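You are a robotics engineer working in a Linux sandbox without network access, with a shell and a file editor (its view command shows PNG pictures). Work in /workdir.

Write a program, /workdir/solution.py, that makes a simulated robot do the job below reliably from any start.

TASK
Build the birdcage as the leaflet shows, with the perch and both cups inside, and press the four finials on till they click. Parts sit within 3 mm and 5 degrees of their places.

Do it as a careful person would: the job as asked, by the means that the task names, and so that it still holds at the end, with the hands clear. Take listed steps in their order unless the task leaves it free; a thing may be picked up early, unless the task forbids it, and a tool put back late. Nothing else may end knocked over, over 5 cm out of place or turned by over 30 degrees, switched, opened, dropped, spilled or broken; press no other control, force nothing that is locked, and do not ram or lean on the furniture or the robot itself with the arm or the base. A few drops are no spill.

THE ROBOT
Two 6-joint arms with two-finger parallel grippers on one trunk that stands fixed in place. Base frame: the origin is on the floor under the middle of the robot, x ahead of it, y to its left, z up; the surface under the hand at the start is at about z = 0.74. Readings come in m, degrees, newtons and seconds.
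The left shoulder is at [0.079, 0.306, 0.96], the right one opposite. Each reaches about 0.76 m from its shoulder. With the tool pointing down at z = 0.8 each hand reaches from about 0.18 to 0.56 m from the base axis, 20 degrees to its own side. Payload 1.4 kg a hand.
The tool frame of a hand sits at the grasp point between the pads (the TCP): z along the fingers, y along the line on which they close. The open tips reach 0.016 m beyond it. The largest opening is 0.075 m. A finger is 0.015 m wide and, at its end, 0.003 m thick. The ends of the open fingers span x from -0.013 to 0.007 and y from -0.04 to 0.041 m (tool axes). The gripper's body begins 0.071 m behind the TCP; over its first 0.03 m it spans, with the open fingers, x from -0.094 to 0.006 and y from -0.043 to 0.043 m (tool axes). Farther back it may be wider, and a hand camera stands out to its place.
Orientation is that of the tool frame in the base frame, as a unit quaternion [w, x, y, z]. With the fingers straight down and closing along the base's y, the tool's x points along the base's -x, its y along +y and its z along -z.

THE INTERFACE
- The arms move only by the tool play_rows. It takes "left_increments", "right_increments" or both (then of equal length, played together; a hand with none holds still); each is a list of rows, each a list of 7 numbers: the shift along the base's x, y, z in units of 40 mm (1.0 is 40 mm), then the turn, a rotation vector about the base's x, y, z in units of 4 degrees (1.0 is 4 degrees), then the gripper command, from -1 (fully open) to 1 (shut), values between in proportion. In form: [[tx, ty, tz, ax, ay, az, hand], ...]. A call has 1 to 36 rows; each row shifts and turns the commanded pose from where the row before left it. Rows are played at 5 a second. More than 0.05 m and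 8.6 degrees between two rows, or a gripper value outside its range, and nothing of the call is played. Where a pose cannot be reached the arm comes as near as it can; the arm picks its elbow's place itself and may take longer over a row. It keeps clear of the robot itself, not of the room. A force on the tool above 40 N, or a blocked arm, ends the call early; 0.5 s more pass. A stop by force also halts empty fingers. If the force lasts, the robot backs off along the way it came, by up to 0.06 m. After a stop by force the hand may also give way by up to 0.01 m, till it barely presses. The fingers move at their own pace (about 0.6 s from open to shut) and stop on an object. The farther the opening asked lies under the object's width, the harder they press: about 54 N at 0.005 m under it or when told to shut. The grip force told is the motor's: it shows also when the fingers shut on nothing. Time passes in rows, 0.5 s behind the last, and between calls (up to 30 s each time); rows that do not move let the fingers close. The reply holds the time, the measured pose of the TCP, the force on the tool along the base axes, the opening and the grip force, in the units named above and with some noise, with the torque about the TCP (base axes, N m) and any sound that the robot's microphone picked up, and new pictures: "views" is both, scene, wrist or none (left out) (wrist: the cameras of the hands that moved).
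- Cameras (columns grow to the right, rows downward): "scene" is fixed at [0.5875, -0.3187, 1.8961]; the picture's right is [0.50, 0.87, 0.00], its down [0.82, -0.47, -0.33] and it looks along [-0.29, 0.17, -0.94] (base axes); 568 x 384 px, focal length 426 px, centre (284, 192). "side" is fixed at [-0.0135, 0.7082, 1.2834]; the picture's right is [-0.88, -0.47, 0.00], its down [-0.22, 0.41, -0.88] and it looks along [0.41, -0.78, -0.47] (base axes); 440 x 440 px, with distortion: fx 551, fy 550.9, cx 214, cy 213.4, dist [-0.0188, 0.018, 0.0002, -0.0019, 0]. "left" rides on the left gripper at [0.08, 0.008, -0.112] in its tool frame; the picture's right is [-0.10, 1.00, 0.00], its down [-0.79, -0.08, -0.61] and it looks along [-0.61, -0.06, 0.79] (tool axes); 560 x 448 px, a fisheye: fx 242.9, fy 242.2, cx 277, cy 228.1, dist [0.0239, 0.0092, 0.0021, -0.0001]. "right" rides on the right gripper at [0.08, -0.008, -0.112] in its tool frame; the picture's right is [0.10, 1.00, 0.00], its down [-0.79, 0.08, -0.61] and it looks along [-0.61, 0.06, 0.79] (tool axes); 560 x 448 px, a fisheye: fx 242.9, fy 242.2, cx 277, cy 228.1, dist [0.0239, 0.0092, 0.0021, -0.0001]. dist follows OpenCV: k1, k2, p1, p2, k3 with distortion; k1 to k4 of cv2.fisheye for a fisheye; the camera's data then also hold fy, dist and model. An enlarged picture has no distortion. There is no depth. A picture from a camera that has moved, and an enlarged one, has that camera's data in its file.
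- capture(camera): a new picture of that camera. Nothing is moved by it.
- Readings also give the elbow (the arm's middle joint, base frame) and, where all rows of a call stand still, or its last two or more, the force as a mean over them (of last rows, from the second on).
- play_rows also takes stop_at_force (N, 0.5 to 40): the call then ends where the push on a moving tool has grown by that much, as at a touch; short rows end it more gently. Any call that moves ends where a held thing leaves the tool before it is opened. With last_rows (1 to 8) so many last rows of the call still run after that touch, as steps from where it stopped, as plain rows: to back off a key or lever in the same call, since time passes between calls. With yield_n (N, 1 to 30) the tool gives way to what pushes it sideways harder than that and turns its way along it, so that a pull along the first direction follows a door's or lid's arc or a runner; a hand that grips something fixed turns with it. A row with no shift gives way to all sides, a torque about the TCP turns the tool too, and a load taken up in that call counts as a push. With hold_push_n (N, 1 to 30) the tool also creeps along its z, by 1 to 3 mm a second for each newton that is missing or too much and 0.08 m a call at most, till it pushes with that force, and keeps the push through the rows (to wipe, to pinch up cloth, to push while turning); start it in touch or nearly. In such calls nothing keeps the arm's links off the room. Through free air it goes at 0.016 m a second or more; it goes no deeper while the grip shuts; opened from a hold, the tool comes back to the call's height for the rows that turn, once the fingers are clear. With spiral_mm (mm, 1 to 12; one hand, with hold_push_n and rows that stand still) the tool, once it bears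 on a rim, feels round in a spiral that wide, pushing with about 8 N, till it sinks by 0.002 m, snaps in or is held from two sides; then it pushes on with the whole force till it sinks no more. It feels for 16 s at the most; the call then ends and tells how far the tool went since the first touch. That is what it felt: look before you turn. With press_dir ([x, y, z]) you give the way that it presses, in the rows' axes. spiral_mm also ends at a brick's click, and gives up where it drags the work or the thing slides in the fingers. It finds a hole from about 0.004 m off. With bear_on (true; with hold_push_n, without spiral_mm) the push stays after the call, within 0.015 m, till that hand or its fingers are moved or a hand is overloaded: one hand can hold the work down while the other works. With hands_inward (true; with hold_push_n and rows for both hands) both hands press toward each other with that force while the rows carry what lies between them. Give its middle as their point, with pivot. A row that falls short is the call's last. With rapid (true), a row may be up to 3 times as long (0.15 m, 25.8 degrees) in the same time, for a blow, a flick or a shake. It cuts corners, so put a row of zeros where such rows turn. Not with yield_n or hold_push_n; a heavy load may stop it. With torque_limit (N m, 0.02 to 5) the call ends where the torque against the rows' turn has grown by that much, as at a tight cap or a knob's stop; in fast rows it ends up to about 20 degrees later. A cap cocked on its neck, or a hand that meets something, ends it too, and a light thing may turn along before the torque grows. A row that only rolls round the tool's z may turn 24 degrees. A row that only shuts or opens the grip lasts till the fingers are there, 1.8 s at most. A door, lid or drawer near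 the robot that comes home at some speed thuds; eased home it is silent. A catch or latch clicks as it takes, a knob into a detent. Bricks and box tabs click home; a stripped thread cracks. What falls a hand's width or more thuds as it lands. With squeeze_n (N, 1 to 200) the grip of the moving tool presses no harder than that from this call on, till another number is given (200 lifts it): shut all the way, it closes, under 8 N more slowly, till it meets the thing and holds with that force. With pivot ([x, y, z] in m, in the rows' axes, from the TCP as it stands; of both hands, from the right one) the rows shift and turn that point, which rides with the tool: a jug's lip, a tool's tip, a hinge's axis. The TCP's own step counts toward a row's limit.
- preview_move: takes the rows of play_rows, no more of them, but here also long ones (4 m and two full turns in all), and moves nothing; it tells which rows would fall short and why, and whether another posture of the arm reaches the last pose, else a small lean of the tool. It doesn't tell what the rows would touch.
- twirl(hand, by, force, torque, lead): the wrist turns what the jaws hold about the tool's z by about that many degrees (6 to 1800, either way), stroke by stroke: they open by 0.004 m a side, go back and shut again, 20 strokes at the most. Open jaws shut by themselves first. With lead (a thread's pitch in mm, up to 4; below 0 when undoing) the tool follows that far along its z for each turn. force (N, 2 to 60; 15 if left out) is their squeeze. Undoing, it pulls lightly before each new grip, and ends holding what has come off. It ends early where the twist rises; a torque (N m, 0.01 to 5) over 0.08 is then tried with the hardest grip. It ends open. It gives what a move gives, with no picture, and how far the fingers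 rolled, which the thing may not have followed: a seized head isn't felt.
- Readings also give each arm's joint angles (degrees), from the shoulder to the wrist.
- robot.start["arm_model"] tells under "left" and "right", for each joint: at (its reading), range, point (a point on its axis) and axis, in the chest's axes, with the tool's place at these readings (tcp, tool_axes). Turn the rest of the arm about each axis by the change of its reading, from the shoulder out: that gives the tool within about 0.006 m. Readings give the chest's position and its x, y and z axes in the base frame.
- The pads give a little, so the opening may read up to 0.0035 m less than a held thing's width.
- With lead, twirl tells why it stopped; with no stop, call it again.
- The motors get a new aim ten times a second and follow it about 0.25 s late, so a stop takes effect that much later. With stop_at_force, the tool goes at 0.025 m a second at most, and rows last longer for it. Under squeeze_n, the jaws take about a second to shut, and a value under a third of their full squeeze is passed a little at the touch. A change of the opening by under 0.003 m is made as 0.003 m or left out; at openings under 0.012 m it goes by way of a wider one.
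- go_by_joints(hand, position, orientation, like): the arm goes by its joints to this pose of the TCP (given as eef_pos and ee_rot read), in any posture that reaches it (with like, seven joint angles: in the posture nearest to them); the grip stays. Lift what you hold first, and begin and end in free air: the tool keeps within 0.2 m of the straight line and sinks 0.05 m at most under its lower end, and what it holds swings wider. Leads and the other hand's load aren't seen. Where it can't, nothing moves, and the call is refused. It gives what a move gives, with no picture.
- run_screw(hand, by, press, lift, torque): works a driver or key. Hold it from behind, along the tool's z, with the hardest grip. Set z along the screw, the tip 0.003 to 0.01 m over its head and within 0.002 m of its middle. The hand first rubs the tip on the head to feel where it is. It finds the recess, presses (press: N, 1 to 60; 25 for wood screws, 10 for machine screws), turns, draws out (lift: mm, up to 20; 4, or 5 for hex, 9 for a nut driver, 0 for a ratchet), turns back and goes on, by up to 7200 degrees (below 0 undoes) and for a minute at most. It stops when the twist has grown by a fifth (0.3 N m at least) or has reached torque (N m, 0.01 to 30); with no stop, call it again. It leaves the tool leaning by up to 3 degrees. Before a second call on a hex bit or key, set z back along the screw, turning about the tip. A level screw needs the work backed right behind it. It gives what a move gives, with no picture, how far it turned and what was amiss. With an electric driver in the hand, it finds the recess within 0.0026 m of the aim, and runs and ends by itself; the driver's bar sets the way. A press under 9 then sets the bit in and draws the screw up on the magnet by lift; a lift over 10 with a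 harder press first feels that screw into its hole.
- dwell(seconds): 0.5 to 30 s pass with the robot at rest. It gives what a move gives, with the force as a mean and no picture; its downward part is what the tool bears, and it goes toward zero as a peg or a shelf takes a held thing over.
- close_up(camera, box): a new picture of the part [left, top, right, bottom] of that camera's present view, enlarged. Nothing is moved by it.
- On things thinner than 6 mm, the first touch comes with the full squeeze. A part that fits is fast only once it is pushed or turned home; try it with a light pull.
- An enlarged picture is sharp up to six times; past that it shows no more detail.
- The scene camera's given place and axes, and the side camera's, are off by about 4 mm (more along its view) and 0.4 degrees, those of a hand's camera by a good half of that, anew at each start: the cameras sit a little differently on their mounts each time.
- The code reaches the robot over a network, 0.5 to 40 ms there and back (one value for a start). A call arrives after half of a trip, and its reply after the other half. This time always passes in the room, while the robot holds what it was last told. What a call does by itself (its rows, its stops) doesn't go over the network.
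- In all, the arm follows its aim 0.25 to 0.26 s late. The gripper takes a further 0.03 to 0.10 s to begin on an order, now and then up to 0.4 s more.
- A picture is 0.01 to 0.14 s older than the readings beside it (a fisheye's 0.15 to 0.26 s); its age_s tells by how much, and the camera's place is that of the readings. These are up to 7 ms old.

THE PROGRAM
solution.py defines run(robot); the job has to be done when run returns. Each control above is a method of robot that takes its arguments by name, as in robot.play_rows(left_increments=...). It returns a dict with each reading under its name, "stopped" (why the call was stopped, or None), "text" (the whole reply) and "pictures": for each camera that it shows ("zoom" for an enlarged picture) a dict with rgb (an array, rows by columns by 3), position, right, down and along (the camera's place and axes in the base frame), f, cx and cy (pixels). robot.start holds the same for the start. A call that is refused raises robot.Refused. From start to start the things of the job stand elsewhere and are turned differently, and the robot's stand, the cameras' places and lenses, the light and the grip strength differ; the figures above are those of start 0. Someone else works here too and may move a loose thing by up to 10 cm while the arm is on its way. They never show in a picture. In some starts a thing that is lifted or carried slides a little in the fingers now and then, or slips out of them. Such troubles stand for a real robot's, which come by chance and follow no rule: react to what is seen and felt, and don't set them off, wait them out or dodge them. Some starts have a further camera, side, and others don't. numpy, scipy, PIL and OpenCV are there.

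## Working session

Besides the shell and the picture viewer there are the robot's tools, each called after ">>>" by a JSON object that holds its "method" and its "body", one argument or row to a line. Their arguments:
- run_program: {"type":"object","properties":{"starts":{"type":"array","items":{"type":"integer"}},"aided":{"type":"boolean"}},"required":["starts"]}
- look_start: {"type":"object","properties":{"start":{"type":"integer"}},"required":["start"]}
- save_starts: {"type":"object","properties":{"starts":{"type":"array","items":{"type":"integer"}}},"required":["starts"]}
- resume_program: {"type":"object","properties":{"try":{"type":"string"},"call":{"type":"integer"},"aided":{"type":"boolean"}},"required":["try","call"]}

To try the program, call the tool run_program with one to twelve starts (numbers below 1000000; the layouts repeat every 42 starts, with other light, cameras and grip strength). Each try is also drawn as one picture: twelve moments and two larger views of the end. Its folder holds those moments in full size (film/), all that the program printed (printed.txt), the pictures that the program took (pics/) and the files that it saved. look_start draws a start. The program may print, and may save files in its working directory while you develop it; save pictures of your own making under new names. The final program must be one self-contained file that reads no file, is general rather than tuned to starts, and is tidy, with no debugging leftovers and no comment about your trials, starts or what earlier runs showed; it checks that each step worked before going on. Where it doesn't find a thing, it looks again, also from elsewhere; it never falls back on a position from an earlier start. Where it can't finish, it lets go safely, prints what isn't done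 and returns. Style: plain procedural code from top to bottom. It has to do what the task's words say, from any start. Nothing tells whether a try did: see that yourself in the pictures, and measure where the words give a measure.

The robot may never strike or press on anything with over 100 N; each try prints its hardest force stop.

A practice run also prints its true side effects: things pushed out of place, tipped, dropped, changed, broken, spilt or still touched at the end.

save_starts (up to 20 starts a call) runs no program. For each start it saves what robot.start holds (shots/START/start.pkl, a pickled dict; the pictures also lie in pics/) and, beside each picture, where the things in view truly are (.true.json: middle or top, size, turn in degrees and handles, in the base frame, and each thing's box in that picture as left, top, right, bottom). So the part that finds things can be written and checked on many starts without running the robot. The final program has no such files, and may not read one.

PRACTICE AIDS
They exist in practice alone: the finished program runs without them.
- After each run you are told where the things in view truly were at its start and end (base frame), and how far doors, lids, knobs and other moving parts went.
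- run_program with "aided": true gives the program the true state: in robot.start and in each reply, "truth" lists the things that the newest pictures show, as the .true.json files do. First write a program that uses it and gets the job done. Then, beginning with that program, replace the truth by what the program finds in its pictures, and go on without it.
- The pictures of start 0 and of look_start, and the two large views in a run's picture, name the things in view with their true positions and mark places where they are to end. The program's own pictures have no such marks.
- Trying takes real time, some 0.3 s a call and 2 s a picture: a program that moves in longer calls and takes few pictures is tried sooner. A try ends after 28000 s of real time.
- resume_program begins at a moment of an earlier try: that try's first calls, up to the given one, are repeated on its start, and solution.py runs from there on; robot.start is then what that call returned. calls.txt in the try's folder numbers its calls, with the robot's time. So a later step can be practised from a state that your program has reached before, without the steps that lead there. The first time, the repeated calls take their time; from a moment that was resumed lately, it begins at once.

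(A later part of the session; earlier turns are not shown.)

```bash
cd /workdir && sed -n 1405,1745p solution.py
```

```text
# ---------------------------------------------------------------- choosing grasps and places

HOVER = 0.05        # how far over a thing the open hand stops to look at it
CLEAR = 0.025       # how far over its seat's mouth a part is brought
TILTS = np.array([pointing(0, tilt) for tilt in np.arange(-180, 180, 5) * DEG])
ASKEW_TILTS = np.array([pointing(0, tilt) for tilt in np.r_[-45:-30:1.5, -30:55:5] * DEG])     # also under the platform
PINCH_TILTS = np.array([pointing(0, side * tilt) @ shift(side * np.cos(tilt) * 6 * MM * X)      # by the lower corner
                        for side in (1, -1) for tilt in np.array([35, 45, 55, 70, 90, 110, 130]) * DEG])


def grasps_of(name, T, askew=0.0):
    """Tool poses in a thing's frame that close about level and come from above while it stands at T.

    Askew, they take no heed of how it is turned, and only nip it so far above the usual point, on its outer side."""
    grip, upright = grip_of(name), turn(-rotation_of(T)) @ shift(3 * MM, 0, askew) if askew else np.eye(4)
    tilts = PINCH_TILTS if toppled(name) else ASKEW_TILTS if askew else TILTS
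    heights = (0.6, 1, 1.35) if toppled(name) else (1,)
    points = {tuple(grip['point'] * [side, 1, height]) for side in (1, -1) for height in heights}
    yaws = np.array([shift(point) @ upright @ turn(yaw * Z) for point in points for yaw in grip['yaws']])
    grasps = np.vstack(yaws[:, None] @ tilts @ shift(4 * MM * Z - FINGERTIP if askew else -grip['pad']))
    tools, slope = T @ grasps, 0.72 if name in tumbled() else 0.27
    return grasps[(np.abs(tools[:, 2, 1]) < slope) & (tools[:, 2, 2] < -0.55)]


def raised(tools, height):
    """Tool poses higher up by so much; those by the robot's platform are drawn away from it as well."""
    result = np.array(tools)
    result[..., :3, 3] += height * (Z + X * np.clip((0.21 - tools[..., 0, 3:]) / 0.03, 0, 2))
    return result


def ease(hand, tools, height):
    """How well tool poses, and the way up from them, suit an arm; below -5 they cannot be taken.

    An arm that is nearly stretched out has little reach in hand, and wobbles."""
    low, high = posture(hand, tools), posture(hand, raised(tools, height))
    free, elbow = np.minimum(leeway(low), leeway(high)), np.minimum(low[..., 2], high[..., 2])
    tilt = np.arctan2(-tools[..., 2, 0], -tools[..., 2, 2])
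    score = np.minimum(free / (25 * DEG), 1) - 0.5 * (tilt / (45 * DEG) - 0.25) ** 2 - 2 * np.abs(tools[..., 2, 1])
    score -= (np.clip(62 * DEG - elbow, 0, 1) / (25 * DEG)) ** 2
    return np.where((free > 4 * DEG) & (np.abs(tilt) < 56 * DEG), score, -9)


def roominess(hand, tools, height, opening, bodies):
    """The same for the room round the hand."""
    way = np.array([raised(tools, h) for h in np.linspace(0, height, int(height / 0.03) + 2)])
    room = room_for(hand, posture(hand, way), opening, bodies).min(0)
    return np.where(room > 2.5 * MM, np.minimum(room / (8 * MM), 1), -9)


def blindness(hand, tools, points, bodies):
    """How nearly the bodies hide these points from the hand's camera at these tool poses, from 0 to 1."""
    lenses, points = (tools @ ARMS[hand]['mount'])[:, None, :3, 3], points[:, None]
    sight = points + np.linspace(0.15, 0.9, 14)[:, None] * (lenses - points)
    return np.clip(1 - gap(np.pad(sight, ((0, 0), (0, 0), (0, 1))), bodies) / 0.01, 0, 1)


def shunned(tools):
    """How like these tool poses are to grasps that have failed."""
    return sum(np.exp(-((tools - T) ** 2 * [1, 1, 1, 600]).sum((-1, -2)) / 0.6) for T in SPOILT)


def plan_move(name, goals, drop, costs=0.0, askew=0.0):
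    """The best hand, grasp and goal for lifting a thing and lowering it by so much to a goal.

    To nip it askew, whichever way it lies, the hand opens wider. How deep a thing lies under the platform is known
    only roughly, so at a pinch the nip is given the benefit of that doubt."""
    start, goals, wider, plans = THINGS[name], np.array(goals), 0.011 * bool(askew), []
    opening = grip_of(name)['opening'] + wider
    for hand in ARMS:
        grasps = grasps_of(name, start, askew)
        grasps = grasps[ease(hand, start @ grasps, HOVER) > -5]
        score = ease(hand, goals[:, None] @ grasps, drop) - np.reshape(costs, (-1, 1))
        score += ease(hand, start @ grasps, HOVER) - np.minimum(0.7 * shunned(start @ grasps), 2.5)
        useful = np.nonzero(score.max(0) > -5)[0]
        if not len(useful):
            continue
        bodies = obstacles(name) if name == 'floor' or name in PANELS and toppled(name) else obstacles()
        score[:, useful] += np.max([roominess(hand, start @ grasps[useful], HOVER, opening,
                                              [TABLE_TOP, (TRUNK[0], shift(-0.007 * k * X)), *bodies[2:]]) - k
                                    for k in range(4 if askew else 1)], 0)
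        order = np.argsort(-score, axis=None)[:min((score > -4).sum(), 3000)]
        for first in range(0, len(order), 200):
            goal, grasp = np.unravel_index(order[first:first + 200], score.shape)
            tools = goals[goal] @ grasps[grasp]
            total = score[goal, grasp] + roominess(hand, tools, drop, opening, obstacles(name))
            if name not in PANELS:
                up = grip_of(name)['depth'] * Z
                total -= blindness(hand, shift(up) @ tools, goals[goal, :3, 3] + up / 3, obstacles(name)[1:])
            k = total.argmax()
            if total[k] > -4:
                plans.append({'score': total[k], 'name': name, 'hand': hand, 'grasp': grasps[grasp[k]],
                              'goal': goals[goal[k]], 'wider': wider})
                break
    return best_of(plans)


def best_of(plans):
    return max(filter(None, plans), key=lambda plan: plan['score'], default=None)


def approach_of(name):
    """How high over its seat a part arrives: a panel has to pass the posts' pins too."""
    return grip_of(name)['depth'] + CLEAR + (0.015 if name in PANELS else 0)


def reach(name, floors):
    """For floor poses and each of a part's seats, how well the best grasp suits both taking and fitting."""
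    goals = floors[:, None, None] @ SEATS[kind_of(name)]
    result = np.full(goals.shape[:3], -9.0)
    for hand in ARMS:
        grasps = grasps_of(name, THINGS[name])
        taking = ease(hand, THINGS[name] @ grasps, HOVER)
        for grasp, score in zip(grasps[taking > -5], taking[taking > -5]):
            result = np.maximum(result, np.minimum(score, ease(hand, goals @ grasp, approach_of(name))))
    return result.max(-1)


def worst_reach(names, floors, free):
    """How well like parts can be shared out among these seats, judged by the hardest one."""
    table = [reach(name, floors) for name in names]
    return np.max([np.min([np.ones(len(floors))] + [row[:, k] for row, k in zip(table, order)], 0)
                   for order in itertools.permutations(free, len(names))], 0)


def free_seats(name):
    taken = [T[:3, 3] for T in PLACED.values()] + [np.ones(3)]
    return [k for k, seat in enumerate(SEATS[kind_of(name)]) if norm(taken - seat[0, :3, 3]).min() > MM]


@contextlib.contextmanager
def imagining(floor, placed):
    """Plan as if the floor lay at this pose with these further parts, as {name: seat}, built in."""
    saved = dict(THINGS), dict(PLACED)
    PLACED.update(placed)
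    THINGS.update({name: floor @ seat for name, seat in PLACED.items()}, floor=floor)
    yield
    for table, entries in zip((THINGS, PLACED), saved):
        table.clear()
        table.update(entries)


def rehearse(names, known):
    """Plans that fit all these parts, in the order whose hardest move is the easiest; none if they cannot be."""
    key = tuple((name, *free_seats(name)) for name in names)
    if key not in known:
        orders, floor = [], THINGS['floor']
        firsts = [name for name in names if name in FALLEN] or names
        for name, k in [(name, k) for name in firsts for k in free_seats(name)]:
            plan = plan_move(name, floor @ SEATS[kind_of(name)][k], approach_of(name))
            if plan:
                with imagining(floor, {name: inv(floor) @ plan['goal']}):
                    orders.append([plan] + rehearse([like for like in names if like != name], known))
        known[key] = max((plans for plans in orders if len(plans) == len(names)), key=merit, default=[])
    return known[key]


def merit(plans):
    scores = [plan['score'] for plan in plans] or [-9]
    return min(scores) + 0.1 * np.mean(scores)


def footprint(T, margin):
    """The floor's place and the room round it, as a body."""
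    return bulk(((-106 - margin, -81 - margin, 0), (106 + margin, 81 + margin, 200))), T


def floor_places():
    """Poses in front of the robot where the floor would be clear of all big things."""
    floors = np.array([place(x, y, TABLE, yaw * DEG) for x in np.arange(0.28, 0.43, 0.02)
                       for y in np.arange(-0.2, 0.15, 0.02) for yaw in range(0, 360, 15)])
    balls = carried(floors, part_balls(SHAPES['floor']))
    room = gap(balls, bodies_of(name for name in THINGS if name not in ['floor', *CUPS, *FINIALS]))
    return floors[(room > 0.018) & (balls[..., 0].min(1) > 0.215)]


def rehearse_cage(floor):
    """The merit of the hardest step of building the cage on a floor that lies at this pose."""
    placed, merits = {}, []
    for step in (['perch'], POSTS, PANELS[:3], ['door panel'], ['roof']):
        with imagining(floor, placed):
            plans = rehearse(step, {})
        placed.update({plan['name']: inv(floor) @ plan['goal'] for plan in plans})
        merits.append(merit(plans))
    return min(merits)


def work_place():
    """Where the floor should lie so that the arms can bring every part to its seat."""
    floors = floor_places()
    score = worst_reach(POSTS, floors, range(4))
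    best = np.argsort(-score)[:150]
    floors, score = floors[best], score[best]
    for names in (['perch'], ['long panel'], ['door panel'], ['short panel 1', 'short panel 2'], ['roof']):
        score = np.minimum(score, worst_reach(names, floors, range(len(names))))
    score = np.minimum(score, [handiness(FINIALS[0], shift(-0.25 * Y) @ T[None], T)[0] for T in floors])
    score += [0.1 * np.clip((plan_move('floor', [T], 0.03) or {'score': 0})['score'] / 3, 0, 1) for T in floors]
    rehearsed = []
    for k in np.argsort(-score)[:10]:
        rehearsed.append((rehearse_cage(floors[k]), k))
        if max(rehearsed)[0] > 3.7 - 0.15 * len(rehearsed):
            break
    if max(rehearsed)[0] < -5:
        raise Trouble('there is no place to build the cage')
    return floors[max(rehearsed)[1]]


def plan_floor(goal):
    """Bring the floor to its place, or as near to it as one grasp allows."""
    floors = floor_places()
    floors = floors[gap(carried(floors, part_balls(SHAPES['floor'])), bodies_of(CUPS + FINIALS)) > 0.012]
    costs = 1.5 + 4 * norm(floors[:, :3, 3] - goal[:3, 3]) + 0.7 * norm(floors[:, :3, 0] - goal[:3, 0])
    return plan_move('floor', [goal, *floors], 0.03, np.r_[0, costs])


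def handiness(name, spots, floor):
    """How well a round part could be brought from each of these spots to the hardest of its seats."""
    grasps = np.array([[shift(grip_of(name)['point']) @ pointing(yaw * DEG, tilt * DEG) for yaw in range(0, 360, 30)]
                       for tilt in (0, 15, 30, 45)])
    result = []
    for hand in ARMS:
        taking = ease(hand, spots[:, None, None] @ grasps, HOVER).max(-1)
        fitting = ease(hand, floor @ SEATS[kind_of(name)][:, :1, None] @ grasps, approach_of(name)).max(-1)
        result.append(np.minimum(taking[:, None], fitting).max(-1))
    return np.max(result, 0).min(-1)


def room_round(name, floor):
    """What a small part has to keep out of: a cup the floor's place, a finial also the cage's shadow."""
    return footprint(floor, 70 if name in FINIALS else 15)


def lies(name):
    return THINGS[name][2, 2] < 0.7


def awkward(name, floor):
    """Whether a cup or a finial has to be moved before it can be fitted."""
    T = THINGS[name]
    near = gap(carried(T, part_balls(shape_of(name))), [room_round(name, floor)]) < 0
    return lies(name) or near or footing(name, T)[2, 3] > TABLE or handiness(name, T[None], floor)[0] < 0.2


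def plan_aside(name, floor):
    """Stand a cup or a finial on an open, handy spot; a finial that is hard to stand up is first laid handier."""
    spots = np.array([place(x, y, TABLE) for x in np.arange(0.24, 0.56, 0.04) for y in np.arange(-0.56, 0.45, 0.04)])
    balls = carried(spots, np.array([[0, 0, 0, 0.03]]))
    room = gap(balls, bodies_of(thing for thing in THINGS if thing != name))
    free = (room > 0.012) & (gap(balls, [room_round(name, floor)]) > 0)
    spots, room = spots[free], room[free]
    cost = 0.5 * norm(spots[:, :3, 3] - THINGS[name][:3, 3]) + 8 * np.maximum(0.04 - room, 0)
    cost += np.minimum(2 * (0.7 - np.minimum(handiness(name, spots, floor), 0.7)), 2)
    spots = np.vstack(spots[:, None] @ [turn(yaw * DEG * Z) for yaw in range(0, 360, 30)])
    cost = np.repeat(cost, 12)
    leans = np.array([0, 10, 20] if lies(name) else [0]) * DEG
    rests = np.array([shift(lying(name)[2, 3] * np.sin(lean) * Z) @ turn(lean * Y) for lean in leans])
    plan = plan_move(name, np.vstack(spots[:, None] @ rests), 0.03, np.ravel(cost[:, None] + 2 * leans))
    if lies(name) and not (plan and plan['score'] > 1.5):
        grasps, stood, spots = grasps_of(name, lying(name)), spots @ rests[-1], spots @ lying(name)
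        grasps = grasps[(rests[-1] @ grasps)[:, 2, 2] < -0.55]
        handy = np.max([np.minimum(ease(hand, spots[:, None] @ grasps, HOVER),
                                   ease(hand, stood[:, None] @ grasps, 0.03)).max(-1) for hand in ARMS], 0)
        cost += 2 * (1 - np.maximum(handy, -1)) + (norm(stood[:, :3, 3] - THINGS[name][:3, 3]) < 0.05)
        plan = best_of([plan, plan_move(name, spots, 0.03, cost)])
    return plan or plan_move(name, spots, 0.03, cost, MM) or plan_move(name, spots, 0.03, cost, 4 * MM)


def onward(name, poses, grasps, goals, merits, drop):
    """How well a part could be brought from each of these poses to the best of the goals, by one of the grasps."""
    result = []
    for hand in ARMS:
        arriving = np.minimum(ease(hand, goals[:, None] @ grasps, drop), np.reshape(merits, (-1, 1))).max(0)
        tools = poses[:, None] @ grasps
        score = np.minimum(ease(hand, tools, HOVER), arriving)
        if (score > -1).any():
            score[score > -1] += roominess(hand, tools[score > -1], 0.01, 0.03, obstacles(name)) - 1
        result.append(score.max(-1))
    return np.max(result, 0)


def crowding(name, poses):
    """How near a part at these poses would be to other things or the table's edge: 0 in the open, 1 all but there."""
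    balls = carried(poses, part_balls(shape_of(name)))
    inside = np.minimum(balls[..., 0] - 0.2, 0.48 - np.abs(balls[..., 1])).min(1)
    return (0.05 - np.minimum(gap(balls, bodies_of(thing for thing in THINGS if thing != name)), inside)) / 0.04


def open_places(name, lean, roll):
    spots = itertools.product(np.arange(0.26, 0.55, 0.04), np.arange(-0.44, 0.45, 0.04), range(0, 360, 30))
    poses = np.array([place(x, y, TABLE, yaw * DEG) for x, y, yaw in spots]) @ grounded(name, 0, lean, roll)
    return poses[crowding(name, poses) < 0.75]


def stands_for(name):
    """Where a fallen part can be stood, and at what cost: a panel in a free slot, another part on the table."""
    if name in PANELS:
        slots = [THINGS['rack'] @ IN_RACK[slot] for slot in PANELS if slot not in racked()]
        return np.array([T @ turn(yaw * Z) for T in slots for yaw in (0, np.pi)]), 0
    stands = open_places(name, 0, 0)
    return stands, crowding(name, stands)


def plan_upright(name):
    """Stand a fallen part where it can be taken as usual; if it lies awkwardly for that, first lay it handier."""
    (stands, cost), floor = stands_for(name), THINGS['floor']
    goals = floor @ np.vstack(SEATS[kind_of(name)][free_seats(name)])
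    with imagining(floor, {name: np.eye(4)}):
        grasps = grasps_of(name, np.eye(4))[::3]
        merits = onward(name, stands, grasps[np.abs(grasps[:, 2, 2]) > 0.7], goals, 0.8, approach_of(name)) - cost
    stands, merits = stands[merits > -1], merits[merits > -1]
    plan = plan_move(name, stands, 0.03, 1.5 * (0.8 - merits)) if len(stands) else None
    if plan and plan['score'] > 0.5 or not toppled(name) or not len(stands):
        return plan
    roll = 90 * DEG * round(np.arctan2(THINGS[name][2, 0], THINGS[name][2, 1]) / (90 * DEG))
    laid = np.vstack([THINGS[name][None], open_places(name, 90 * DEG, roll)])
    grasps = grasps_of(name, grounded(name, 0, 90 * DEG, roll))
    merits = onward(name, laid, grasps, stands, merits, 0.03) - crowding(name, laid)
    better = merits > max(merits[0] + 0.2, -1)
    return better.any() and plan_move(name, laid[better], 0.03, -2 * merits[better]) or plan


def plan_pull(goal):
    """Where the floor cannot be gripped: how to draw it nearer by a recess, along a line through its middle."""
    floor, bodies, plans = THINGS['floor'], obstacles('floor'), []
    turns = np.array([pointing(yaw * DEG, tilt * DEG) for yaw in ROUND for tilt in (0, 10, 20, 30, 40)])
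    for (x, y), length, hand in itertools.product(RECESSES.values(), (-0.1, -0.06, 0.06, 0.1), ARMS):
        way = floor[:3, :3] @ unit(np.array([x, y, 0.0])) * length
        if gap(carried(shift(way) @ floor, part_balls(SHAPES['floor'])), bodies[1:]) < 0.01:
            continue
        tools = shift(apply(floor, (x * MM, y * MM, (FLOOR_TOP - 6) * MM))) @ turns @ shift(-FINGERTIP)
        score = np.min([ease(hand, T, HOVER) + roominess(hand, T, HOVER, 0, bodies)
                        for T in (tools, shift(way) @ tools)], 0)
        if score.max() > -4:
            plans.append({'score': score.max() + 30 * way @ unit(goal[:3, 3] - floor[:3, 3]), 'hand': hand,
                          'hook': inv(floor) @ tools[score.argmax()], 'way': way})
    return best_of(plans)


# ---------------------------------------------------------------- taking and setting down
```

```bash
cd /workdir && cat src/75_handling.py src/90_job.py
```

```text
# ---------------------------------------------------------------- taking and setting down

def settle(robot, hand, T):
    """Creep to a true tool pose against the joints' friction; where the fingertips bear on something, ease off."""
    for _ in range(3):
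        if ARMS[hand]['force'][2] < 10 and norm(true_tool(hand)[:3, 3] - T[:3, 3]) > MM:
            play(robot, hand, [aimed(hand) + 0.6 * (posture(hand, T) - joints(hand, ARMS[hand]['read']))])
    if ARMS[hand]['force'][2] >= 10:
        unload(robot, hand)


def commanded(hand):
    return true_tool(hand, aimed(hand))


def nudge(robot, hand, move, step=0.01, **options):
    """Move the commanded pose by a motion of the world, which keeps its lead over the friction."""
    T = commanded(hand)
    return play(robot, hand, paced(hand, [aimed(hand), *posture(hand, between(T, move @ T, 4))], step), **options)


def lift(robot, hand, height, **options):
    return nudge(robot, hand, raised(commanded(hand), height) @ inv(commanded(hand)), **options)


def levers(hand):
    """How far the tool rises for a radian of each joint."""
    heights = frames(hand, aimed(hand) + 1e-6 * np.eye(7, 6))[-1][:, 2, 3]
    return (heights[:6] - heights[6]) / 1e-6


def give(hand):
    """How far the soft joints give for each newton that the hand presses down with."""
    return (levers(hand) ** 2 / STIFFNESS).sum()


def press_down(robot, hand, depth, force):
    """Lower the hand by up to this depth, in small steps, till it bears with this force."""
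    longest = np.clip(7 * give(hand), 1.5 * MM, 3.5 * MM)
    for step in np.diff(np.linspace(0, depth, int(np.ceil(max(depth, 0) / longest)) + 1)):
        if ARMS[hand]['force'][2] > force:
            break
        if play(robot, hand, posture(hand, between(commanded(hand), shift(-step * Z) @ commanded(hand), 2))):
            break


def unload(robot, hand):
    """Take back the push that the soft joints store."""
    if ARMS[hand]['force'][2] > 4:
        nudge(robot, hand, shift((ARMS[hand]['force'][2] - 2) * give(hand) * Z), 0.005)


def glance(robot, hand, names, slack, least=0.4):
    """Find things with a hand's camera, small ones also in a close-up; false if they do not show clearly."""
    cam, points = snapshot(robot, hand), corners_of(bodies_of(names))
    cams = [cam] if np.ptp(points, axis=0).max() > 0.06 else [cam, enlarged(robot, hand, cam, points)]
    return locate(hand, cams, names, slack, least)


def see(robot, hand, names, slack, least=0.4):
    if not glance(robot, hand, names, slack, least):
        lose(names[0])


def see_rest(robot, hand, name, T):
    """Look closely at how a small part near this pose has come to rest; gives its pose, or None."""
    rests, guess = rests_of(name)[1], footing(name, T)
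    favour = np.array([0.2 * (angle((guess @ rest)[:3, 2], T[:3, 2]) < 30 * DEG) for rest in rests])
    variants = [[(shape_of(name), rest)] for rest in rests]
    share, k, found = examine(robot, hand, snapshot(robot, hand), guess, variants, favour)
    return found @ rests[k] if share > 0.45 else None


def lose(name):
    """Forget a thing that is not where it was, with what stands on it, so that it is looked for anew."""
    for gone in cage() if name == 'floor' else ['rack', *racked()] if name in racked() else [name]:
        del THINGS[gone]
    raise Trouble(f'the {name} is not where it was')


def cage():
    return ['floor', *PLACED]


def see_load(hand, cams, slack=0.0):
    """Find how the load sits between the fingers: about as it was gripped, unless it has clearly slid or swung.

    Slack (mm) is given with pictures of the other hand. Only those show how far it has slid down."""
    arm, tool = ARMS[hand], true_tool(hand)
    name, screens = arm['load'][0], [PLATFORM] + [(part, shift(-3 * MM * Z) @ T) for part, T in bodies_of(THINGS)]
    pad, T = tool @ shift(grip_of(name)['pad']), tool @ arm['gripped']

    def seen(drop, shifts, turns):
        twists = np.vstack([freedom(pad, np.hypot(shifts, slack), np.hypot(turns, slack / 3)),
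                            freedom(T, turns=(0, 0, 3 * (name == 'roof')))])
        found = fit(cams, [(shape_of(name), shift(-drop * Z) @ T)], twists, screens)
        pose = found['move'] @ shift(-drop * Z) @ T
        possible = not drop or found['count'] > 25 and pose[2, 3] > arm['plan']['goal'][2, 3] - 5 * MM
        return found['share'] * possible, inv(tool) @ pose

    share, held = seen(0, (1, 0.4, 1), (0.5, 1, 0.5))
    if share < (0.72 if slack else 0.62):
        drops, shifts = ((0.002, 0.01, 0.02), (3, 0.6, 3)) if slack else ((0, 0), (1.6, 0.6, 1))
        slid = max((seen(drop, shifts, (1.2, 5, 1.2)) for drop in drops), key=lambda s: s[0])
        if slid[0] > max(share + (0.05 if slack else 0.12), 0.45):
            share, held = slid
            arm['gripped'] = held
    if share > 0.3:
        arm['load'] = (name, held)
    if share > 0.55 and (slack or name == 'roof'):
        arm['gripped'] = held


def close_in(robot, hand, name, grasp):
    """From over a thing, come nearly down to its grasp, looking at it before and after."""
    if name in loose() and len(rests_of(name)[1]) > 1:
        expected = THINGS.pop(name)
        seen = see_rest(robot, hand, name, expected)
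        if seen is not None:
            THINGS[name] = seen
        if seen is None or angle(seen[:3, 2], expected[:3, 2]) > 20 * DEG:
            raise Trouble(f'the {name} does not lie as it seemed')
    if name not in tumbled():
        see(robot, hand, [name] + [n for n in ['rack', *racked()] if name in racked() and n != name], 2.5)
    elif see_fallen(robot, hand, name, 5) > 15 * DEG:
        raise Trouble(f'the {name} does not lie as it seemed')
    line(robot, hand, raised(THINGS[name] @ grasp, 0.022))
    if name in tumbled():
        see_fallen(robot, hand, name, 1.5)
    elif name in CUPS + FINIALS:        # from so near, a glossy rim may not show; the grip tells whether it is there
        glance(robot, hand, [name], 1.0)
    else:
        see(robot, hand, [name], 1.0, 0.25 if name in racked() else 0.4)


def take(robot, plan):
    """Come down on a thing, grip it and lift it. Of what lies under the platform, a glimpse has to do."""
    name, hand, grasp = plan['name'], plan['hand'], plan['grasp']
    arm, grip = ARMS[hand], grip_of(name)
    park(robot, other(hand))
    arm['grip'] = 1 - 2 * (grip['opening'] + plan['wider']) / WIDEST
    travel(robot, hand, posture(hand, raised(THINGS[name] @ grasp, HOVER)))
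    if hidden((true_tool(hand) @ arm['mount'])[:3, 3], corners_of(bodies_of([name])), [PLATFORM]).mean() < 0.3:
        close_in(robot, hand, name, grasp)
    else:
        glance(robot, hand, [name], 4, 0.5)
    line(robot, hand, THINGS[name] @ grasp, 0.01)
    settle(robot, hand, THINGS[name] @ grasp)
    press_down(robot, hand, 0.002 * toppled(name), 4)
    held = inv(true_tool(hand)) @ THINGS[name]
    set_grip(robot, hand, 0, squeeze_n=grip['squeeze'])
    if abs(arm['opening'] - grip['width'] + MM) > 3.5 * MM + plan['wider']:
        set_grip(robot, hand, grip['opening'] + plan['wider'], squeeze_n=200)
        lift(robot, hand, HOVER)
        lose(name)
    arm['gripped'] = shift((held - inv(grasp))[:3, 3] * [1, 0, 1]) @ inv(grasp)
    arm['load'] = (name, arm['gripped'])
    arm['plan'] = dict(plan, start=THINGS.pop(name), tries=0)
    if lift(robot, hand, grip['lift']):
        raise Trouble(f'the {name} does not lift')
    if name in FALLEN:
        draw_back(robot, hand)


def let_go(robot, hand, T):
    """Open the hand, leaving its load at T, and draw it up or, from a pinch, straight back."""
    arm, name = ARMS[hand], ARMS[hand]['load'][0]
    unload(robot, hand)
    opening, back = grip_of(name)['opening'], -1.3 * true_tool(hand)[:3, 2] if toppled(name) else Z
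    arm['load'], THINGS[name] = None, T
    set_grip(robot, hand, opening, squeeze_n=200)
    nudge(robot, hand, shift(0.03 * back), 0.012)


def set_down(robot, hand, goal):
    """Carry the load to a place on the table or in the rack, and let it go there once it stands."""
    arm, name = ARMS[hand], ARMS[hand]['load'][0]
    slotted = name in IN_RACK and gap(carried(goal, np.array([[0, 0, -MM, 0]])), bodies_of(['rack'])) < 0
    over, force = (0.02, 3) if slotted else (0.008, 6) if name in IN_RACK else (0.003, 3)
    if slotted and toppled(name):       # the corner under the fingers goes in first
        stile = inv(arm['load'][1])[0, 3]
        goal = goal @ about(stile * X, np.sign(stile) * 3.5 * DEG * Y)
    travel(robot, hand, posture(hand, shift(0.035 * Z) @ goal @ inv(arm['load'][1])))
    cams = [snapshot(robot, hand)]
    if slotted:
        locate(hand, cams, ['rack', *racked()], 0.5)
    see_load(hand, cams)
    for attempt in range(12 if slotted else 1):
        stray = RNG.normal(size=3) * [1, 1, 0] * min(attempt, 2) * MM
        line(robot, hand, shift(over * Z + stray) @ goal @ inv(arm['load'][1]), 0.008)
        press_down(robot, hand, over + 0.02, force)
        if load_pose(hand)[2, 3] < goal[2, 3] + 6 * MM:
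            break
    let_go(robot, hand, goal)


def put_down(robot, hand, goal):
    """Set the load on the table, and look at how it has come to rest."""
    name = ARMS[hand]['load'][0]
    set_down(robot, hand, goal)
    if name in CUPS + FINIALS:
        seen = see_rest(robot, hand, name, THINGS.pop(name))
        if seen is not None:
            THINGS[name] = seen
    elif name in tumbled():
        see_fallen(robot, hand, name, 3)
    else:
        see(robot, hand, [name], 3)


def pull_floor(robot, plan):
    """Hook the fingertips into a recess and slide the floor over the table; it then has to be found anew."""
    hand = plan['hand']
    park(robot, other(hand))
    ARMS[hand]['grip'] = 1 - 2 * 0.004 / WIDEST
    travel(robot, hand, posture(hand, shift(0.03 * Z) @ THINGS['floor'] @ plan['hook']))
    see(robot, hand, ['floor'], 2.5)
    line(robot, hand, THINGS['floor'] @ plan['hook'], 0.008)
    settle(robot, hand, THINGS['floor'] @ plan['hook'])
    del THINGS['floor']
    nudge(robot, hand, shift(plan['way']), 0.006, stop_at_force=25)
    nudge(robot, hand, shift(-0.008 * unit(plan['way'])))
    nudge(robot, hand, shift(HOVER * Z))
    line(robot, hand, shift(0.03 * Z) @ commanded(hand))


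def draw_back(robot, hand):
    """Raise a hand, with what it holds, till it is clear of everything."""
    arm = ARMS[hand]
    unload(robot, hand)
    heights = np.arange(0, 0.2, 0.01)
    q = posture(hand, np.array([raised(commanded(hand), h) for h in heights]))
    count = np.argmax(np.r_[leeway(q) < 0, True])
    room = room_for(hand, q[:count], arm['opening'], surroundings(hand), arm['load']) if count else [0]
    height = heights[np.argmax(np.minimum(room, 0.012))]
    if height and lift(robot, hand, height, stop_at_force=20) and arm['load']:
        let_go(robot, hand, load_pose(hand))        # it is stuck fast


# ---------------------------------------------------------------- the job

STEPS = [CUPS, ['perch'], POSTS, PANELS[:3], ['door panel'], ['roof'], FINIALS]


def learn_arms(robot):
    rack = ['rack', *IN_RACK]
    for hand, sights in (('right', [['floor'], ['roof'], ['floor']]), ('left', [['floor'], rack, rack, ['floor']])):
        park(robot, other(hand))
        calibrate(robot, hand, [(names, 2) for names in sights])


def deliver(robot, hand):
    """Bring a hand's load where its plan says; after three failures, back to where it came from."""
    plan = ARMS[hand]['plan']
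    plan['tries'] += 1
    if plan['tries'] > 3:
        put_down(robot, hand, plan['start'])
    elif 'seat' in plan:
        fit_load(robot, hand, plan['seat'])
    else:
        put_down(robot, hand, plan['goal'])


def carry_out(robot, plan):
    if plan['name'] in racked():
        BEFORE[plan['name']] = from_above(robot)
    SPOILT.append(THINGS[plan['name']] @ plan['grasp'])
    take(robot, plan)
    deliver(robot, plan['hand'])
    SPOILT.pop()


def lay_floor(robot, goal, moves):
    """One move toward laying the floor at its place, with the small parts standing clear; true when it is so."""
    names = [name for name in moves if moves[name] < 5 and awkward(name, goal)]
    plan = next(filter(None, (plan_aside(name, goal) for name in names)), None)
    if plan:
        moves[plan['name']] += 1
    elif norm(THINGS['floor'][:3, 3] - goal[:3, 3]) < 0.012 and angle(THINGS['floor'][:3, 0], goal[:3, 0]) < 6 * DEG:
        return True
    else:
        survey(robot, anew=True)
        if any(moves[name] < 5 and awkward(name, goal) and name not in names for name in moves):
            return False
        plan = plan_floor(goal) or plan_pull(goal)
    if not plan:
        raise Trouble('the floor cannot be brought to its place')
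    (pull_floor if 'hook' in plan else carry_out)(robot, plan)
    return False


def plan_small(name):
    """Fit a cup or a finial or, where that cannot be done from where it is, move it."""
    floor = THINGS['floor']
    goals = floor @ np.vstack(SEATS[kind_of(name)][free_seats(name)])
    plan = None if lies(name) else plan_move(name, goals, approach_of(name))
    return dict(plan, seat=inv(floor) @ plan['goal']) if plan else plan_aside(name, floor)


def plans_for(names):
    """Moves toward fitting these parts of the rack, best first: what has fallen is set upright when there is room."""
    def fittings(names):
        return [dict(plan, seat=inv(THINGS['floor']) @ plan['goal']) for plan in rehearse(names, {})]

    leaning = [name for name in tumbled() if angle(THINGS[name][:3, 2], Z) > 12 * DEG]
    yield from map(plan_upright, leaning)
    yield from fittings([name for name in names if name not in leaning])
    yield from map(plan_upright, [name for name in tumbled() if name not in leaning])
    yield from fittings([name for name in names if name not in FALLEN])


def add_one(robot, step):
    """One move toward fitting these parts; true when all of them are in."""
    names = [name for name in step if name not in PLACED]
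    if not names:
        return True
    plans = plans_for(names) if names[0] in IN_RACK else map(plan_small, sorted(names, key=lies, reverse=True))
    plan = next(filter(None, plans), None)
    if not plan:
        raise Trouble('out of reach: ' + ', '.join(names))
    carry_out(robot, plan)
    return False


def persist(robot, action, *arguments):
    """Repeat an action till it gives a result; after a mishap, back off, look round and finish what was begun."""
    mishaps = 0
    for _ in range(40):
        try:
            for hand in ARMS if mishaps else []:
                draw_back(robot, hand)
            survey(robot)
            for hand in [hand for hand in ARMS if ARMS[hand]['load']]:
                deliver(robot, hand)
                survey(robot)
            result = action(robot, *arguments)
            if result is not False:
                return result
            mishaps = 0
        except (Trouble, robot.Refused, np.linalg.LinAlgError) as trouble:
            mishaps += 1
            if mishaps > 6:
                raise Trouble(str(trouble))
    raise Trouble('the work makes no headway')


def withdraw(robot):
    """Put back whatever the hands still hold, and take them clear."""
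    for hand, arm in ARMS.items():
        for _ in range(3):
            with contextlib.suppress(Trouble, robot.Refused):
                draw_back(robot, hand)
                if arm['load']:
                    set_down(robot, hand, arm['plan']['start'])
                park(robot, hand)
                break


def run(robot):
    wake(robot)
    try:
        persist(robot, learn_arms)
        persist(robot, lay_floor, work_place(), dict.fromkeys(FINIALS + CUPS, 0))
        for step in STEPS:
            persist(robot, add_one, step)
    except Exception as trouble:        # whatever it was, the hands are to end empty and clear
        print(f'Given up: {trouble}. Not fitted:', ', '.join(name for name in sum(STEPS, []) if name not in PLACED))
    withdraw(robot)
```

```bash
cd /workdir && cp solution.py final_044.py && grep -c "open(\|pickle\|truth" solution.py; md5sum solution.py; df -h /workdir | tail -1
```

```text
0
92ab1827d72da84d46e4e8fd0c6e3b7b  solution.py
/dev/vda        252G   13G   70G  15% /
```

>>> {"method": "run_program", "body": {
  "starts": [163,164,165,166]
}}

```text
start 163: the program ran to its end; ended at 1318 s after 948 calls; force stops 0; side effects: none; picture: runs/044_start163/film.png
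truly, at the start (base frame, m): cage floor middle [0.315, -0.11, 0.752], turned -136.0 degrees; grooved post middle [0.387, 0.321, 0.829], turned -90.0 degrees; grooved post middle [0.443, 0.321, 0.829], turned -90.0 degrees; grooved post middle [0.387, 0.269, 0.829], turned -90.0 degrees; grooved post middle [0.443, 0.269, 0.829], turned -90.0 degrees; perch middle [0.3, 0.285, 0.787], turned -90.0 degrees; seed cup middle [0.378, -0.317, 0.756], turned -8.0 degrees; water cup middle [0.63, -0.371, 0.756], turned -108.0 degrees; short panel middle [0.405, 0.209, 0.81], turned 0.0 degrees; short panel middle [0.405, 0.163, 0.81], turned 0.0 degrees; long plain panel middle [0.405, 0.117, 0.81], turned 0.0 degrees; door panel middle [0.405, 0.071, 0.81], turned 0.0 degrees; cage roof middle [0.273, -0.49, 0.78], turned -26.0 degrees; finial middle [0.526, -0.249, 0.749], turned -170.0 degrees; finial middle [0.199, -0.277, 0.749], turned 132.0 degrees; finial middle [0.303, -0.324, 0.749], turned -97.0 degrees
truly, at the end (base frame, m): cage floor middle [0.324, -0.043, 0.752], turned -180.0 degrees; grooved post middle [0.414, -0.108, 0.831], turned 90.0 degrees; grooved post middle [0.414, 0.022, 0.831], turned -180.0 degrees; grooved post middle [0.234, -0.108, 0.831], turned 0.0 degrees; grooved post middle [0.234, 0.022, 0.831], turned -90.0 degrees; perch middle [0.324, -0.062, 0.789], turned -180.0 degrees; seed cup middle [0.373, -0.015, 0.772], turned 22.0 degrees; water cup middle [0.273, -0.016, 0.772], turned -19.0 degrees; short panel middle [0.414, -0.043, 0.828], turned -90.0 degrees; short panel middle [0.234, -0.043, 0.828], turned -90.0 degrees; long plain panel middle [0.325, -0.108, 0.828], turned 0.0 degrees; door panel middle [0.324, 0.022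, 0.828], turned 0.0 degrees; cage roof middle [0.324, -0.043, 0.935], turned 0.0 degrees; finial middle [0.234, -0.109, 0.915], turned -43.0 degrees; finial middle [0.234, 0.022, 0.915], turned 177.0 degrees; finial middle [0.414, -0.108, 0.915], turned -166.0 degrees

start 164: the program ran to its end; ended at 1493 s after 1094 calls; force stops 2, the hardest at 47 N; side effects: none; picture: runs/044_start164/film.png
truly, at the start (base frame, m): cage floor middle [0.493, 0.038, 0.752], turned 12.0 degrees; grooved post middle [0.437, 0.421, 0.829], turned -90.0 degrees; grooved post middle [0.493, 0.421, 0.829], turned -90.0 degrees; grooved post middle [0.437, 0.369, 0.829], turned -90.0 degrees; grooved post middle [0.493, 0.369, 0.829], turned -90.0 degrees; perch middle [0.35, 0.385, 0.787], turned -90.0 degrees; seed cup middle [0.425, -0.114, 0.756], turned -179.0 degrees; water cup middle [0.32, -0.197, 0.756], turned -120.0 degrees; short panel middle [0.455, 0.309, 0.81], turned 0.0 degrees; short panel middle [0.455, 0.263, 0.81], turned 0.0 degrees; long plain panel middle [0.455, 0.217, 0.81], turned 0.0 degrees; door panel middle [0.455, 0.171, 0.81], turned 0.0 degrees; cage roof middle [0.53, -0.437, 0.78], turned 106.0 degrees; finial middle [0.285, -0.049, 0.749], turned -19.0 degrees; finial middle [0.377, -0.146, 0.749], turned -123.0 degrees; finial middle [0.5, -0.151, 0.749], turned -159.0 degrees
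truly, at the end (base frame, m): cage floor middle [0.323, 0.001, 0.752], turned 0.0 degrees; grooved post middle [0.413, -0.064, 0.831], turned 90.0 degrees; grooved post middle [0.233, 0.067, 0.831], turned -90.0 degrees; grooved post middle [0.233, -0.064, 0.831], turned 0.0 degrees; grooved post middle [0.413, 0.067, 0.831], turned 180.0 degrees; perch middle [0.322, 0.019, 0.789], turned -180.0 degrees; seed cup middle [0.272, -0.027, 0.772], turned -56.0 degrees; water cup middle [0.372, -0.027, 0.772], turned -30.0 degrees; short panel middle [0.413, 0.002, 0.828], turned -90.0 degrees; short panel middle [0.233, 0.002, 0.828], turned -90.0 degrees; long plain panel middle [0.323, 0.067, 0.828], turned 0.0 degrees; door panel middle [0.323, -0.064, 0.828], turned 0.0 degrees; cage roof middle [0.323, 0.002, 0.935], turned -180.0 degrees; finial middle [0.232, -0.064, 0.915], turned -30.0 degrees; finial middle [0.414, 0.068, 0.915], turned -30.0 degrees; finial middle [0.413, -0.064, 0.915], turned -5.0 degrees

start 165: the program ran to its end; ended at 1545 s after 1065 calls; force stops 0; side effects: none; picture: runs/044_start165/film.png
truly, at the start (base frame, m): cage floor middle [0.541, 0.015, 0.752], turned -24.0 degrees; grooved post middle [0.487, 0.421, 0.829], turned -90.0 degrees; grooved post middle [0.543, 0.421, 0.829], turned -90.0 degrees; grooved post middle [0.487, 0.369, 0.829], turned -90.0 degrees; grooved post middle [0.543, 0.369, 0.829], turned -90.0 degrees; perch middle [0.4, 0.385, 0.787], turned -90.0 degrees; seed cup middle [0.329, 0.08, 0.756], turned -132.0 degrees; water cup middle [0.359, -0.032, 0.756], turned 68.0 degrees; short panel middle [0.505, 0.309, 0.81], turned 0.0 degrees; short panel middle [0.505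, 0.263, 0.81], turned 0.0 degrees; long plain panel middle [0.505, 0.217, 0.81], turned 0.0 degrees; door panel middle [0.505, 0.171, 0.81], turned 0.0 degrees; cage roof middle [0.406, -0.366, 0.78], turned 81.0 degrees; finial middle [0.618, -0.264, 0.749], turned 95.0 degrees; finial middle [0.539, -0.134, 0.749], turned -76.0 degrees; finial middle [0.532, -0.435, 0.749], turned 121.0 degrees
truly, at the end (base frame, m): cage floor middle [0.322, 0.035, 0.752], turned 0.0 degrees; grooved post middle [0.412, -0.03, 0.831], turned 90.0 degrees; grooved post middle [0.232, 0.101, 0.831], turned -90.0 degrees; grooved post middle [0.231, -0.029, 0.831], turned 0.0 degrees; grooved post middle [0.413, 0.1, 0.831], turned 180.0 degrees; perch middle [0.322, 0.053, 0.789], turned 179.0 degrees; seed cup middle [0.271, 0.008, 0.772], turned 138.0 degrees; water cup middle [0.372, 0.007, 0.772], turned -26.0 degrees; short panel middle [0.232, 0.036, 0.828], turned -91.0 degrees; short panel middle [0.412, 0.035, 0.828], turned -91.0 degrees; long plain panel middle [0.323, 0.101, 0.828], turned 0.0 degrees; door panel middle [0.322, -0.03, 0.828], turned -1.0 degrees; cage roof middle [0.322, 0.036, 0.935], turned 179.0 degrees; finial middle [0.412, -0.03, 0.915], turned -15.0 degrees; finial middle [0.232, 0.101, 0.915], turned -167.0 degrees; finial middle [0.23, -0.029, 0.915], turned 135.0 degrees

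start 166: the program ran to its end; ended at 1372 s after 943 calls; force stops 0; side effects: none; picture: runs/044_start166/film.png
truly, at the start (base frame, m): cage floor middle [0.527, -0.034, 0.752], turned 19.0 degrees; grooved post middle [0.487, 0.371, 0.829], turned -90.0 degrees; grooved post middle [0.543, 0.371, 0.829], turned -90.0 degrees; grooved post middle [0.487, 0.319, 0.829], turned -90.0 degrees; grooved post middle [0.543, 0.319, 0.829], turned -90.0 degrees; perch middle [0.4, 0.335, 0.787], turned -90.0 degrees; seed cup middle [0.439, -0.204, 0.756], turned -121.0 degrees; water cup middle [0.262, -0.12, 0.756], turned -66.0 degrees; short panel middle [0.505, 0.259, 0.81], turned 0.0 degrees; short panel middle [0.505, 0.213, 0.81], turned 0.0 degrees; long plain panel middle [0.505, 0.167, 0.81], turned 0.0 degrees; door panel middle [0.505, 0.121, 0.81], turned 0.0 degrees; cage roof middle [0.54, -0.486, 0.78], turned -60.0 degrees; finial middle [0.291, -0.189, 0.749], turned -55.0 degrees; finial middle [0.323, -0.038, 0.749], turned 34.0 degrees; finial middle [0.527, -0.267, 0.749], turned 7.0 degrees
truly, at the end (base frame, m): cage floor middle [0.318, 0.003, 0.752], turned 1.0 degrees; grooved post middle [0.409, -0.061, 0.831], turned 90.0 degrees; grooved post middle [0.407, 0.07, 0.831], turned -179.0 degrees; grooved post middle [0.228, -0.063, 0.831], turned 1.0 degrees; grooved post middle [0.227, 0.067, 0.831], turned -89.0 degrees; perch middle [0.317, 0.021, 0.789], turned -179.0 degrees; seed cup middle [0.267, -0.026, 0.772], turned -75.0 degrees; water cup middle [0.368, -0.024, 0.772], turned -80.0 degrees; short panel middle [0.228, 0.003, 0.828], turned -89.0 degrees; short panel middle [0.408, 0.005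, 0.828], turned -90.0 degrees; long plain panel middle [0.318, 0.068, 0.828], turned 1.0 degrees; door panel middle [0.319, -0.062, 0.828], turned 1.0 degrees; cage roof middle [0.318, 0.004, 0.935], turned 0.0 degrees; finial middle [0.227, -0.063, 0.915], turned -32.0 degrees; finial middle [0.227, 0.067, 0.915], turned 121.0 degrees; finial middle [0.408, 0.07, 0.915], turned -85.0 degrees
```

```bash
cd /workdir && md5sum solution.py final_044.py && cat tools/ends.py && python3 tools/ends.py 044_start163 044_start164 044_start165 044_start166; for s in 163 164 165 166; do ls runs/044_start$s | head; cat runs/044_start$s/printed.txt | head -5; done
```

```text
92ab1827d72da84d46e4e8fd0c6e3b7b  solution.py
92ab1827d72da84d46e4e8fd0c6e3b7b  final_044.py
import sys,glob
from PIL import Image
ims=[Image.open(sorted(glob.glob(f'/workdir/runs/{r}/film/*.png'))[-1]).convert('RGB') for r in sys.argv[1:]]
w,h=ims[0].size
out=Image.new('RGB',(w*2,h*((len(ims)+1)//2)))
for k,im in enumerate(ims): out.paste(im,(k%2*w,k//2*h))
out.save('/workdir/my/ends.png'); print(out.size)
(1280, 800)
calls.txt
film
film.png
pics
printed.txt
solution.py
calls.txt
film
film.png
pics
printed.txt
solution.py
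calls.txt
film
film.png
pics
printed.txt
solution.py
calls.txt
film
film.png
pics
printed.txt
solution.py
```

View /workdir/my/ends.png

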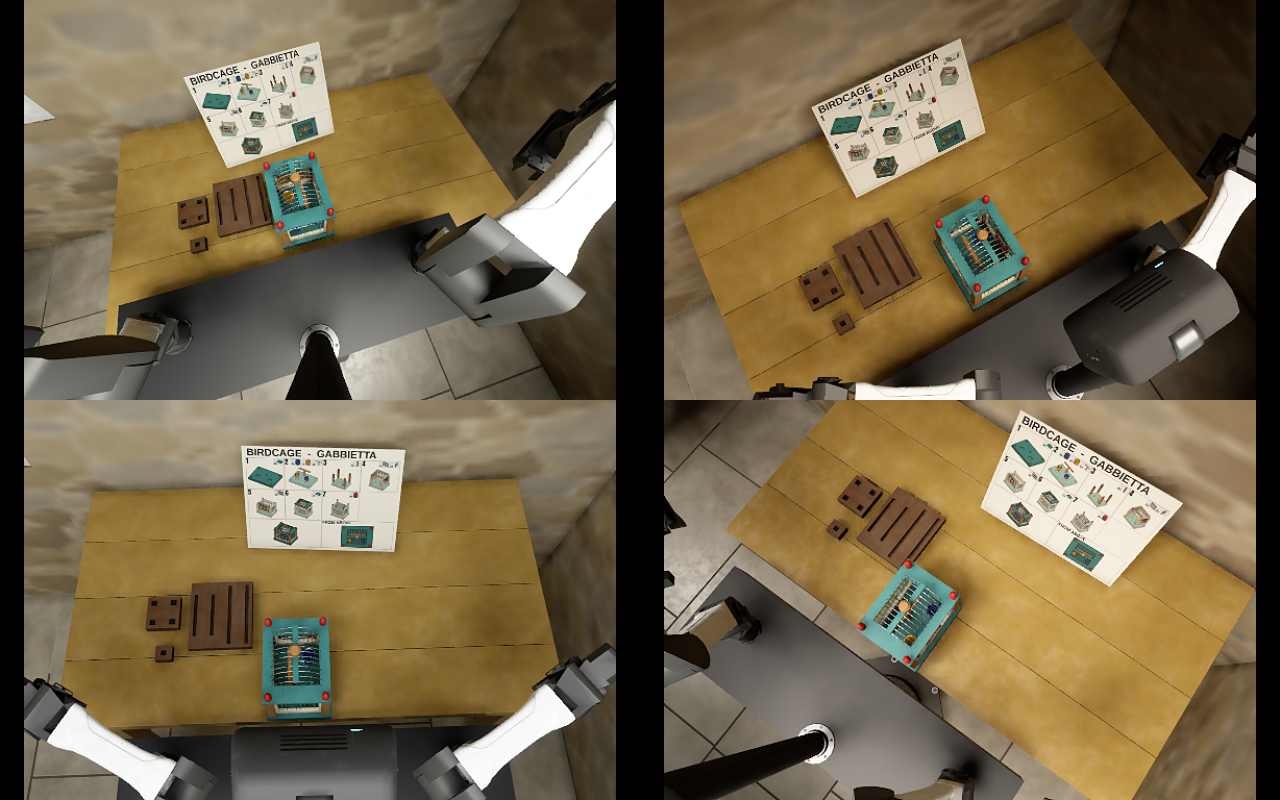

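```bash
cd /workdir && head -5 runs/044_start164/calls.txt | cut -c1-220; for s in 163 164 165 166; do echo == $s; grep -n -i "stop\|thud\|snap\|left the\|slip" runs/044_start$s/calls.txt | grep -v "stop_at_force" | cut -c1-220 | head -20; done
```

```text
1 3.5 s play_rows
2 7.0 s play_rows
3 7.0 s capture
4 9.0 s close_up
5 16.4 s close_up
== 163
== 164
== 165
== 166
```

```bash
cd /workdir && ls runs/044_start164/pics | grep -c png; ls runs/044_start164/pics | sed -n 1,12p; cat runs/044_start164/pics/$(ls runs/044_start164/pics | grep json | sed -n 30p) | head -c 600
```

```text
363
000_left.json
000_left.png
000_right.json
000_right.png
000_scene.json
000_scene.png
000_side.json
000_side.png
004_scene.json
004_scene.png
005_zoom.json
005_zoom.png
{"position": [0.3407, -0.3714, 0.7969], "right": [-0.8928, 0.4406, -0.0935], "down": [-0.0569, 0.0957, 0.9938], "along": [0.4468, 0.8926, -0.0605], "f": 242.9, "cx": 277.0, "cy": 228.1, "fy": 242.2, "dist": [0.0239, 0.0092, 0.0021, -0.0001], "model": "fisheye", "age_s": 0.229}
```

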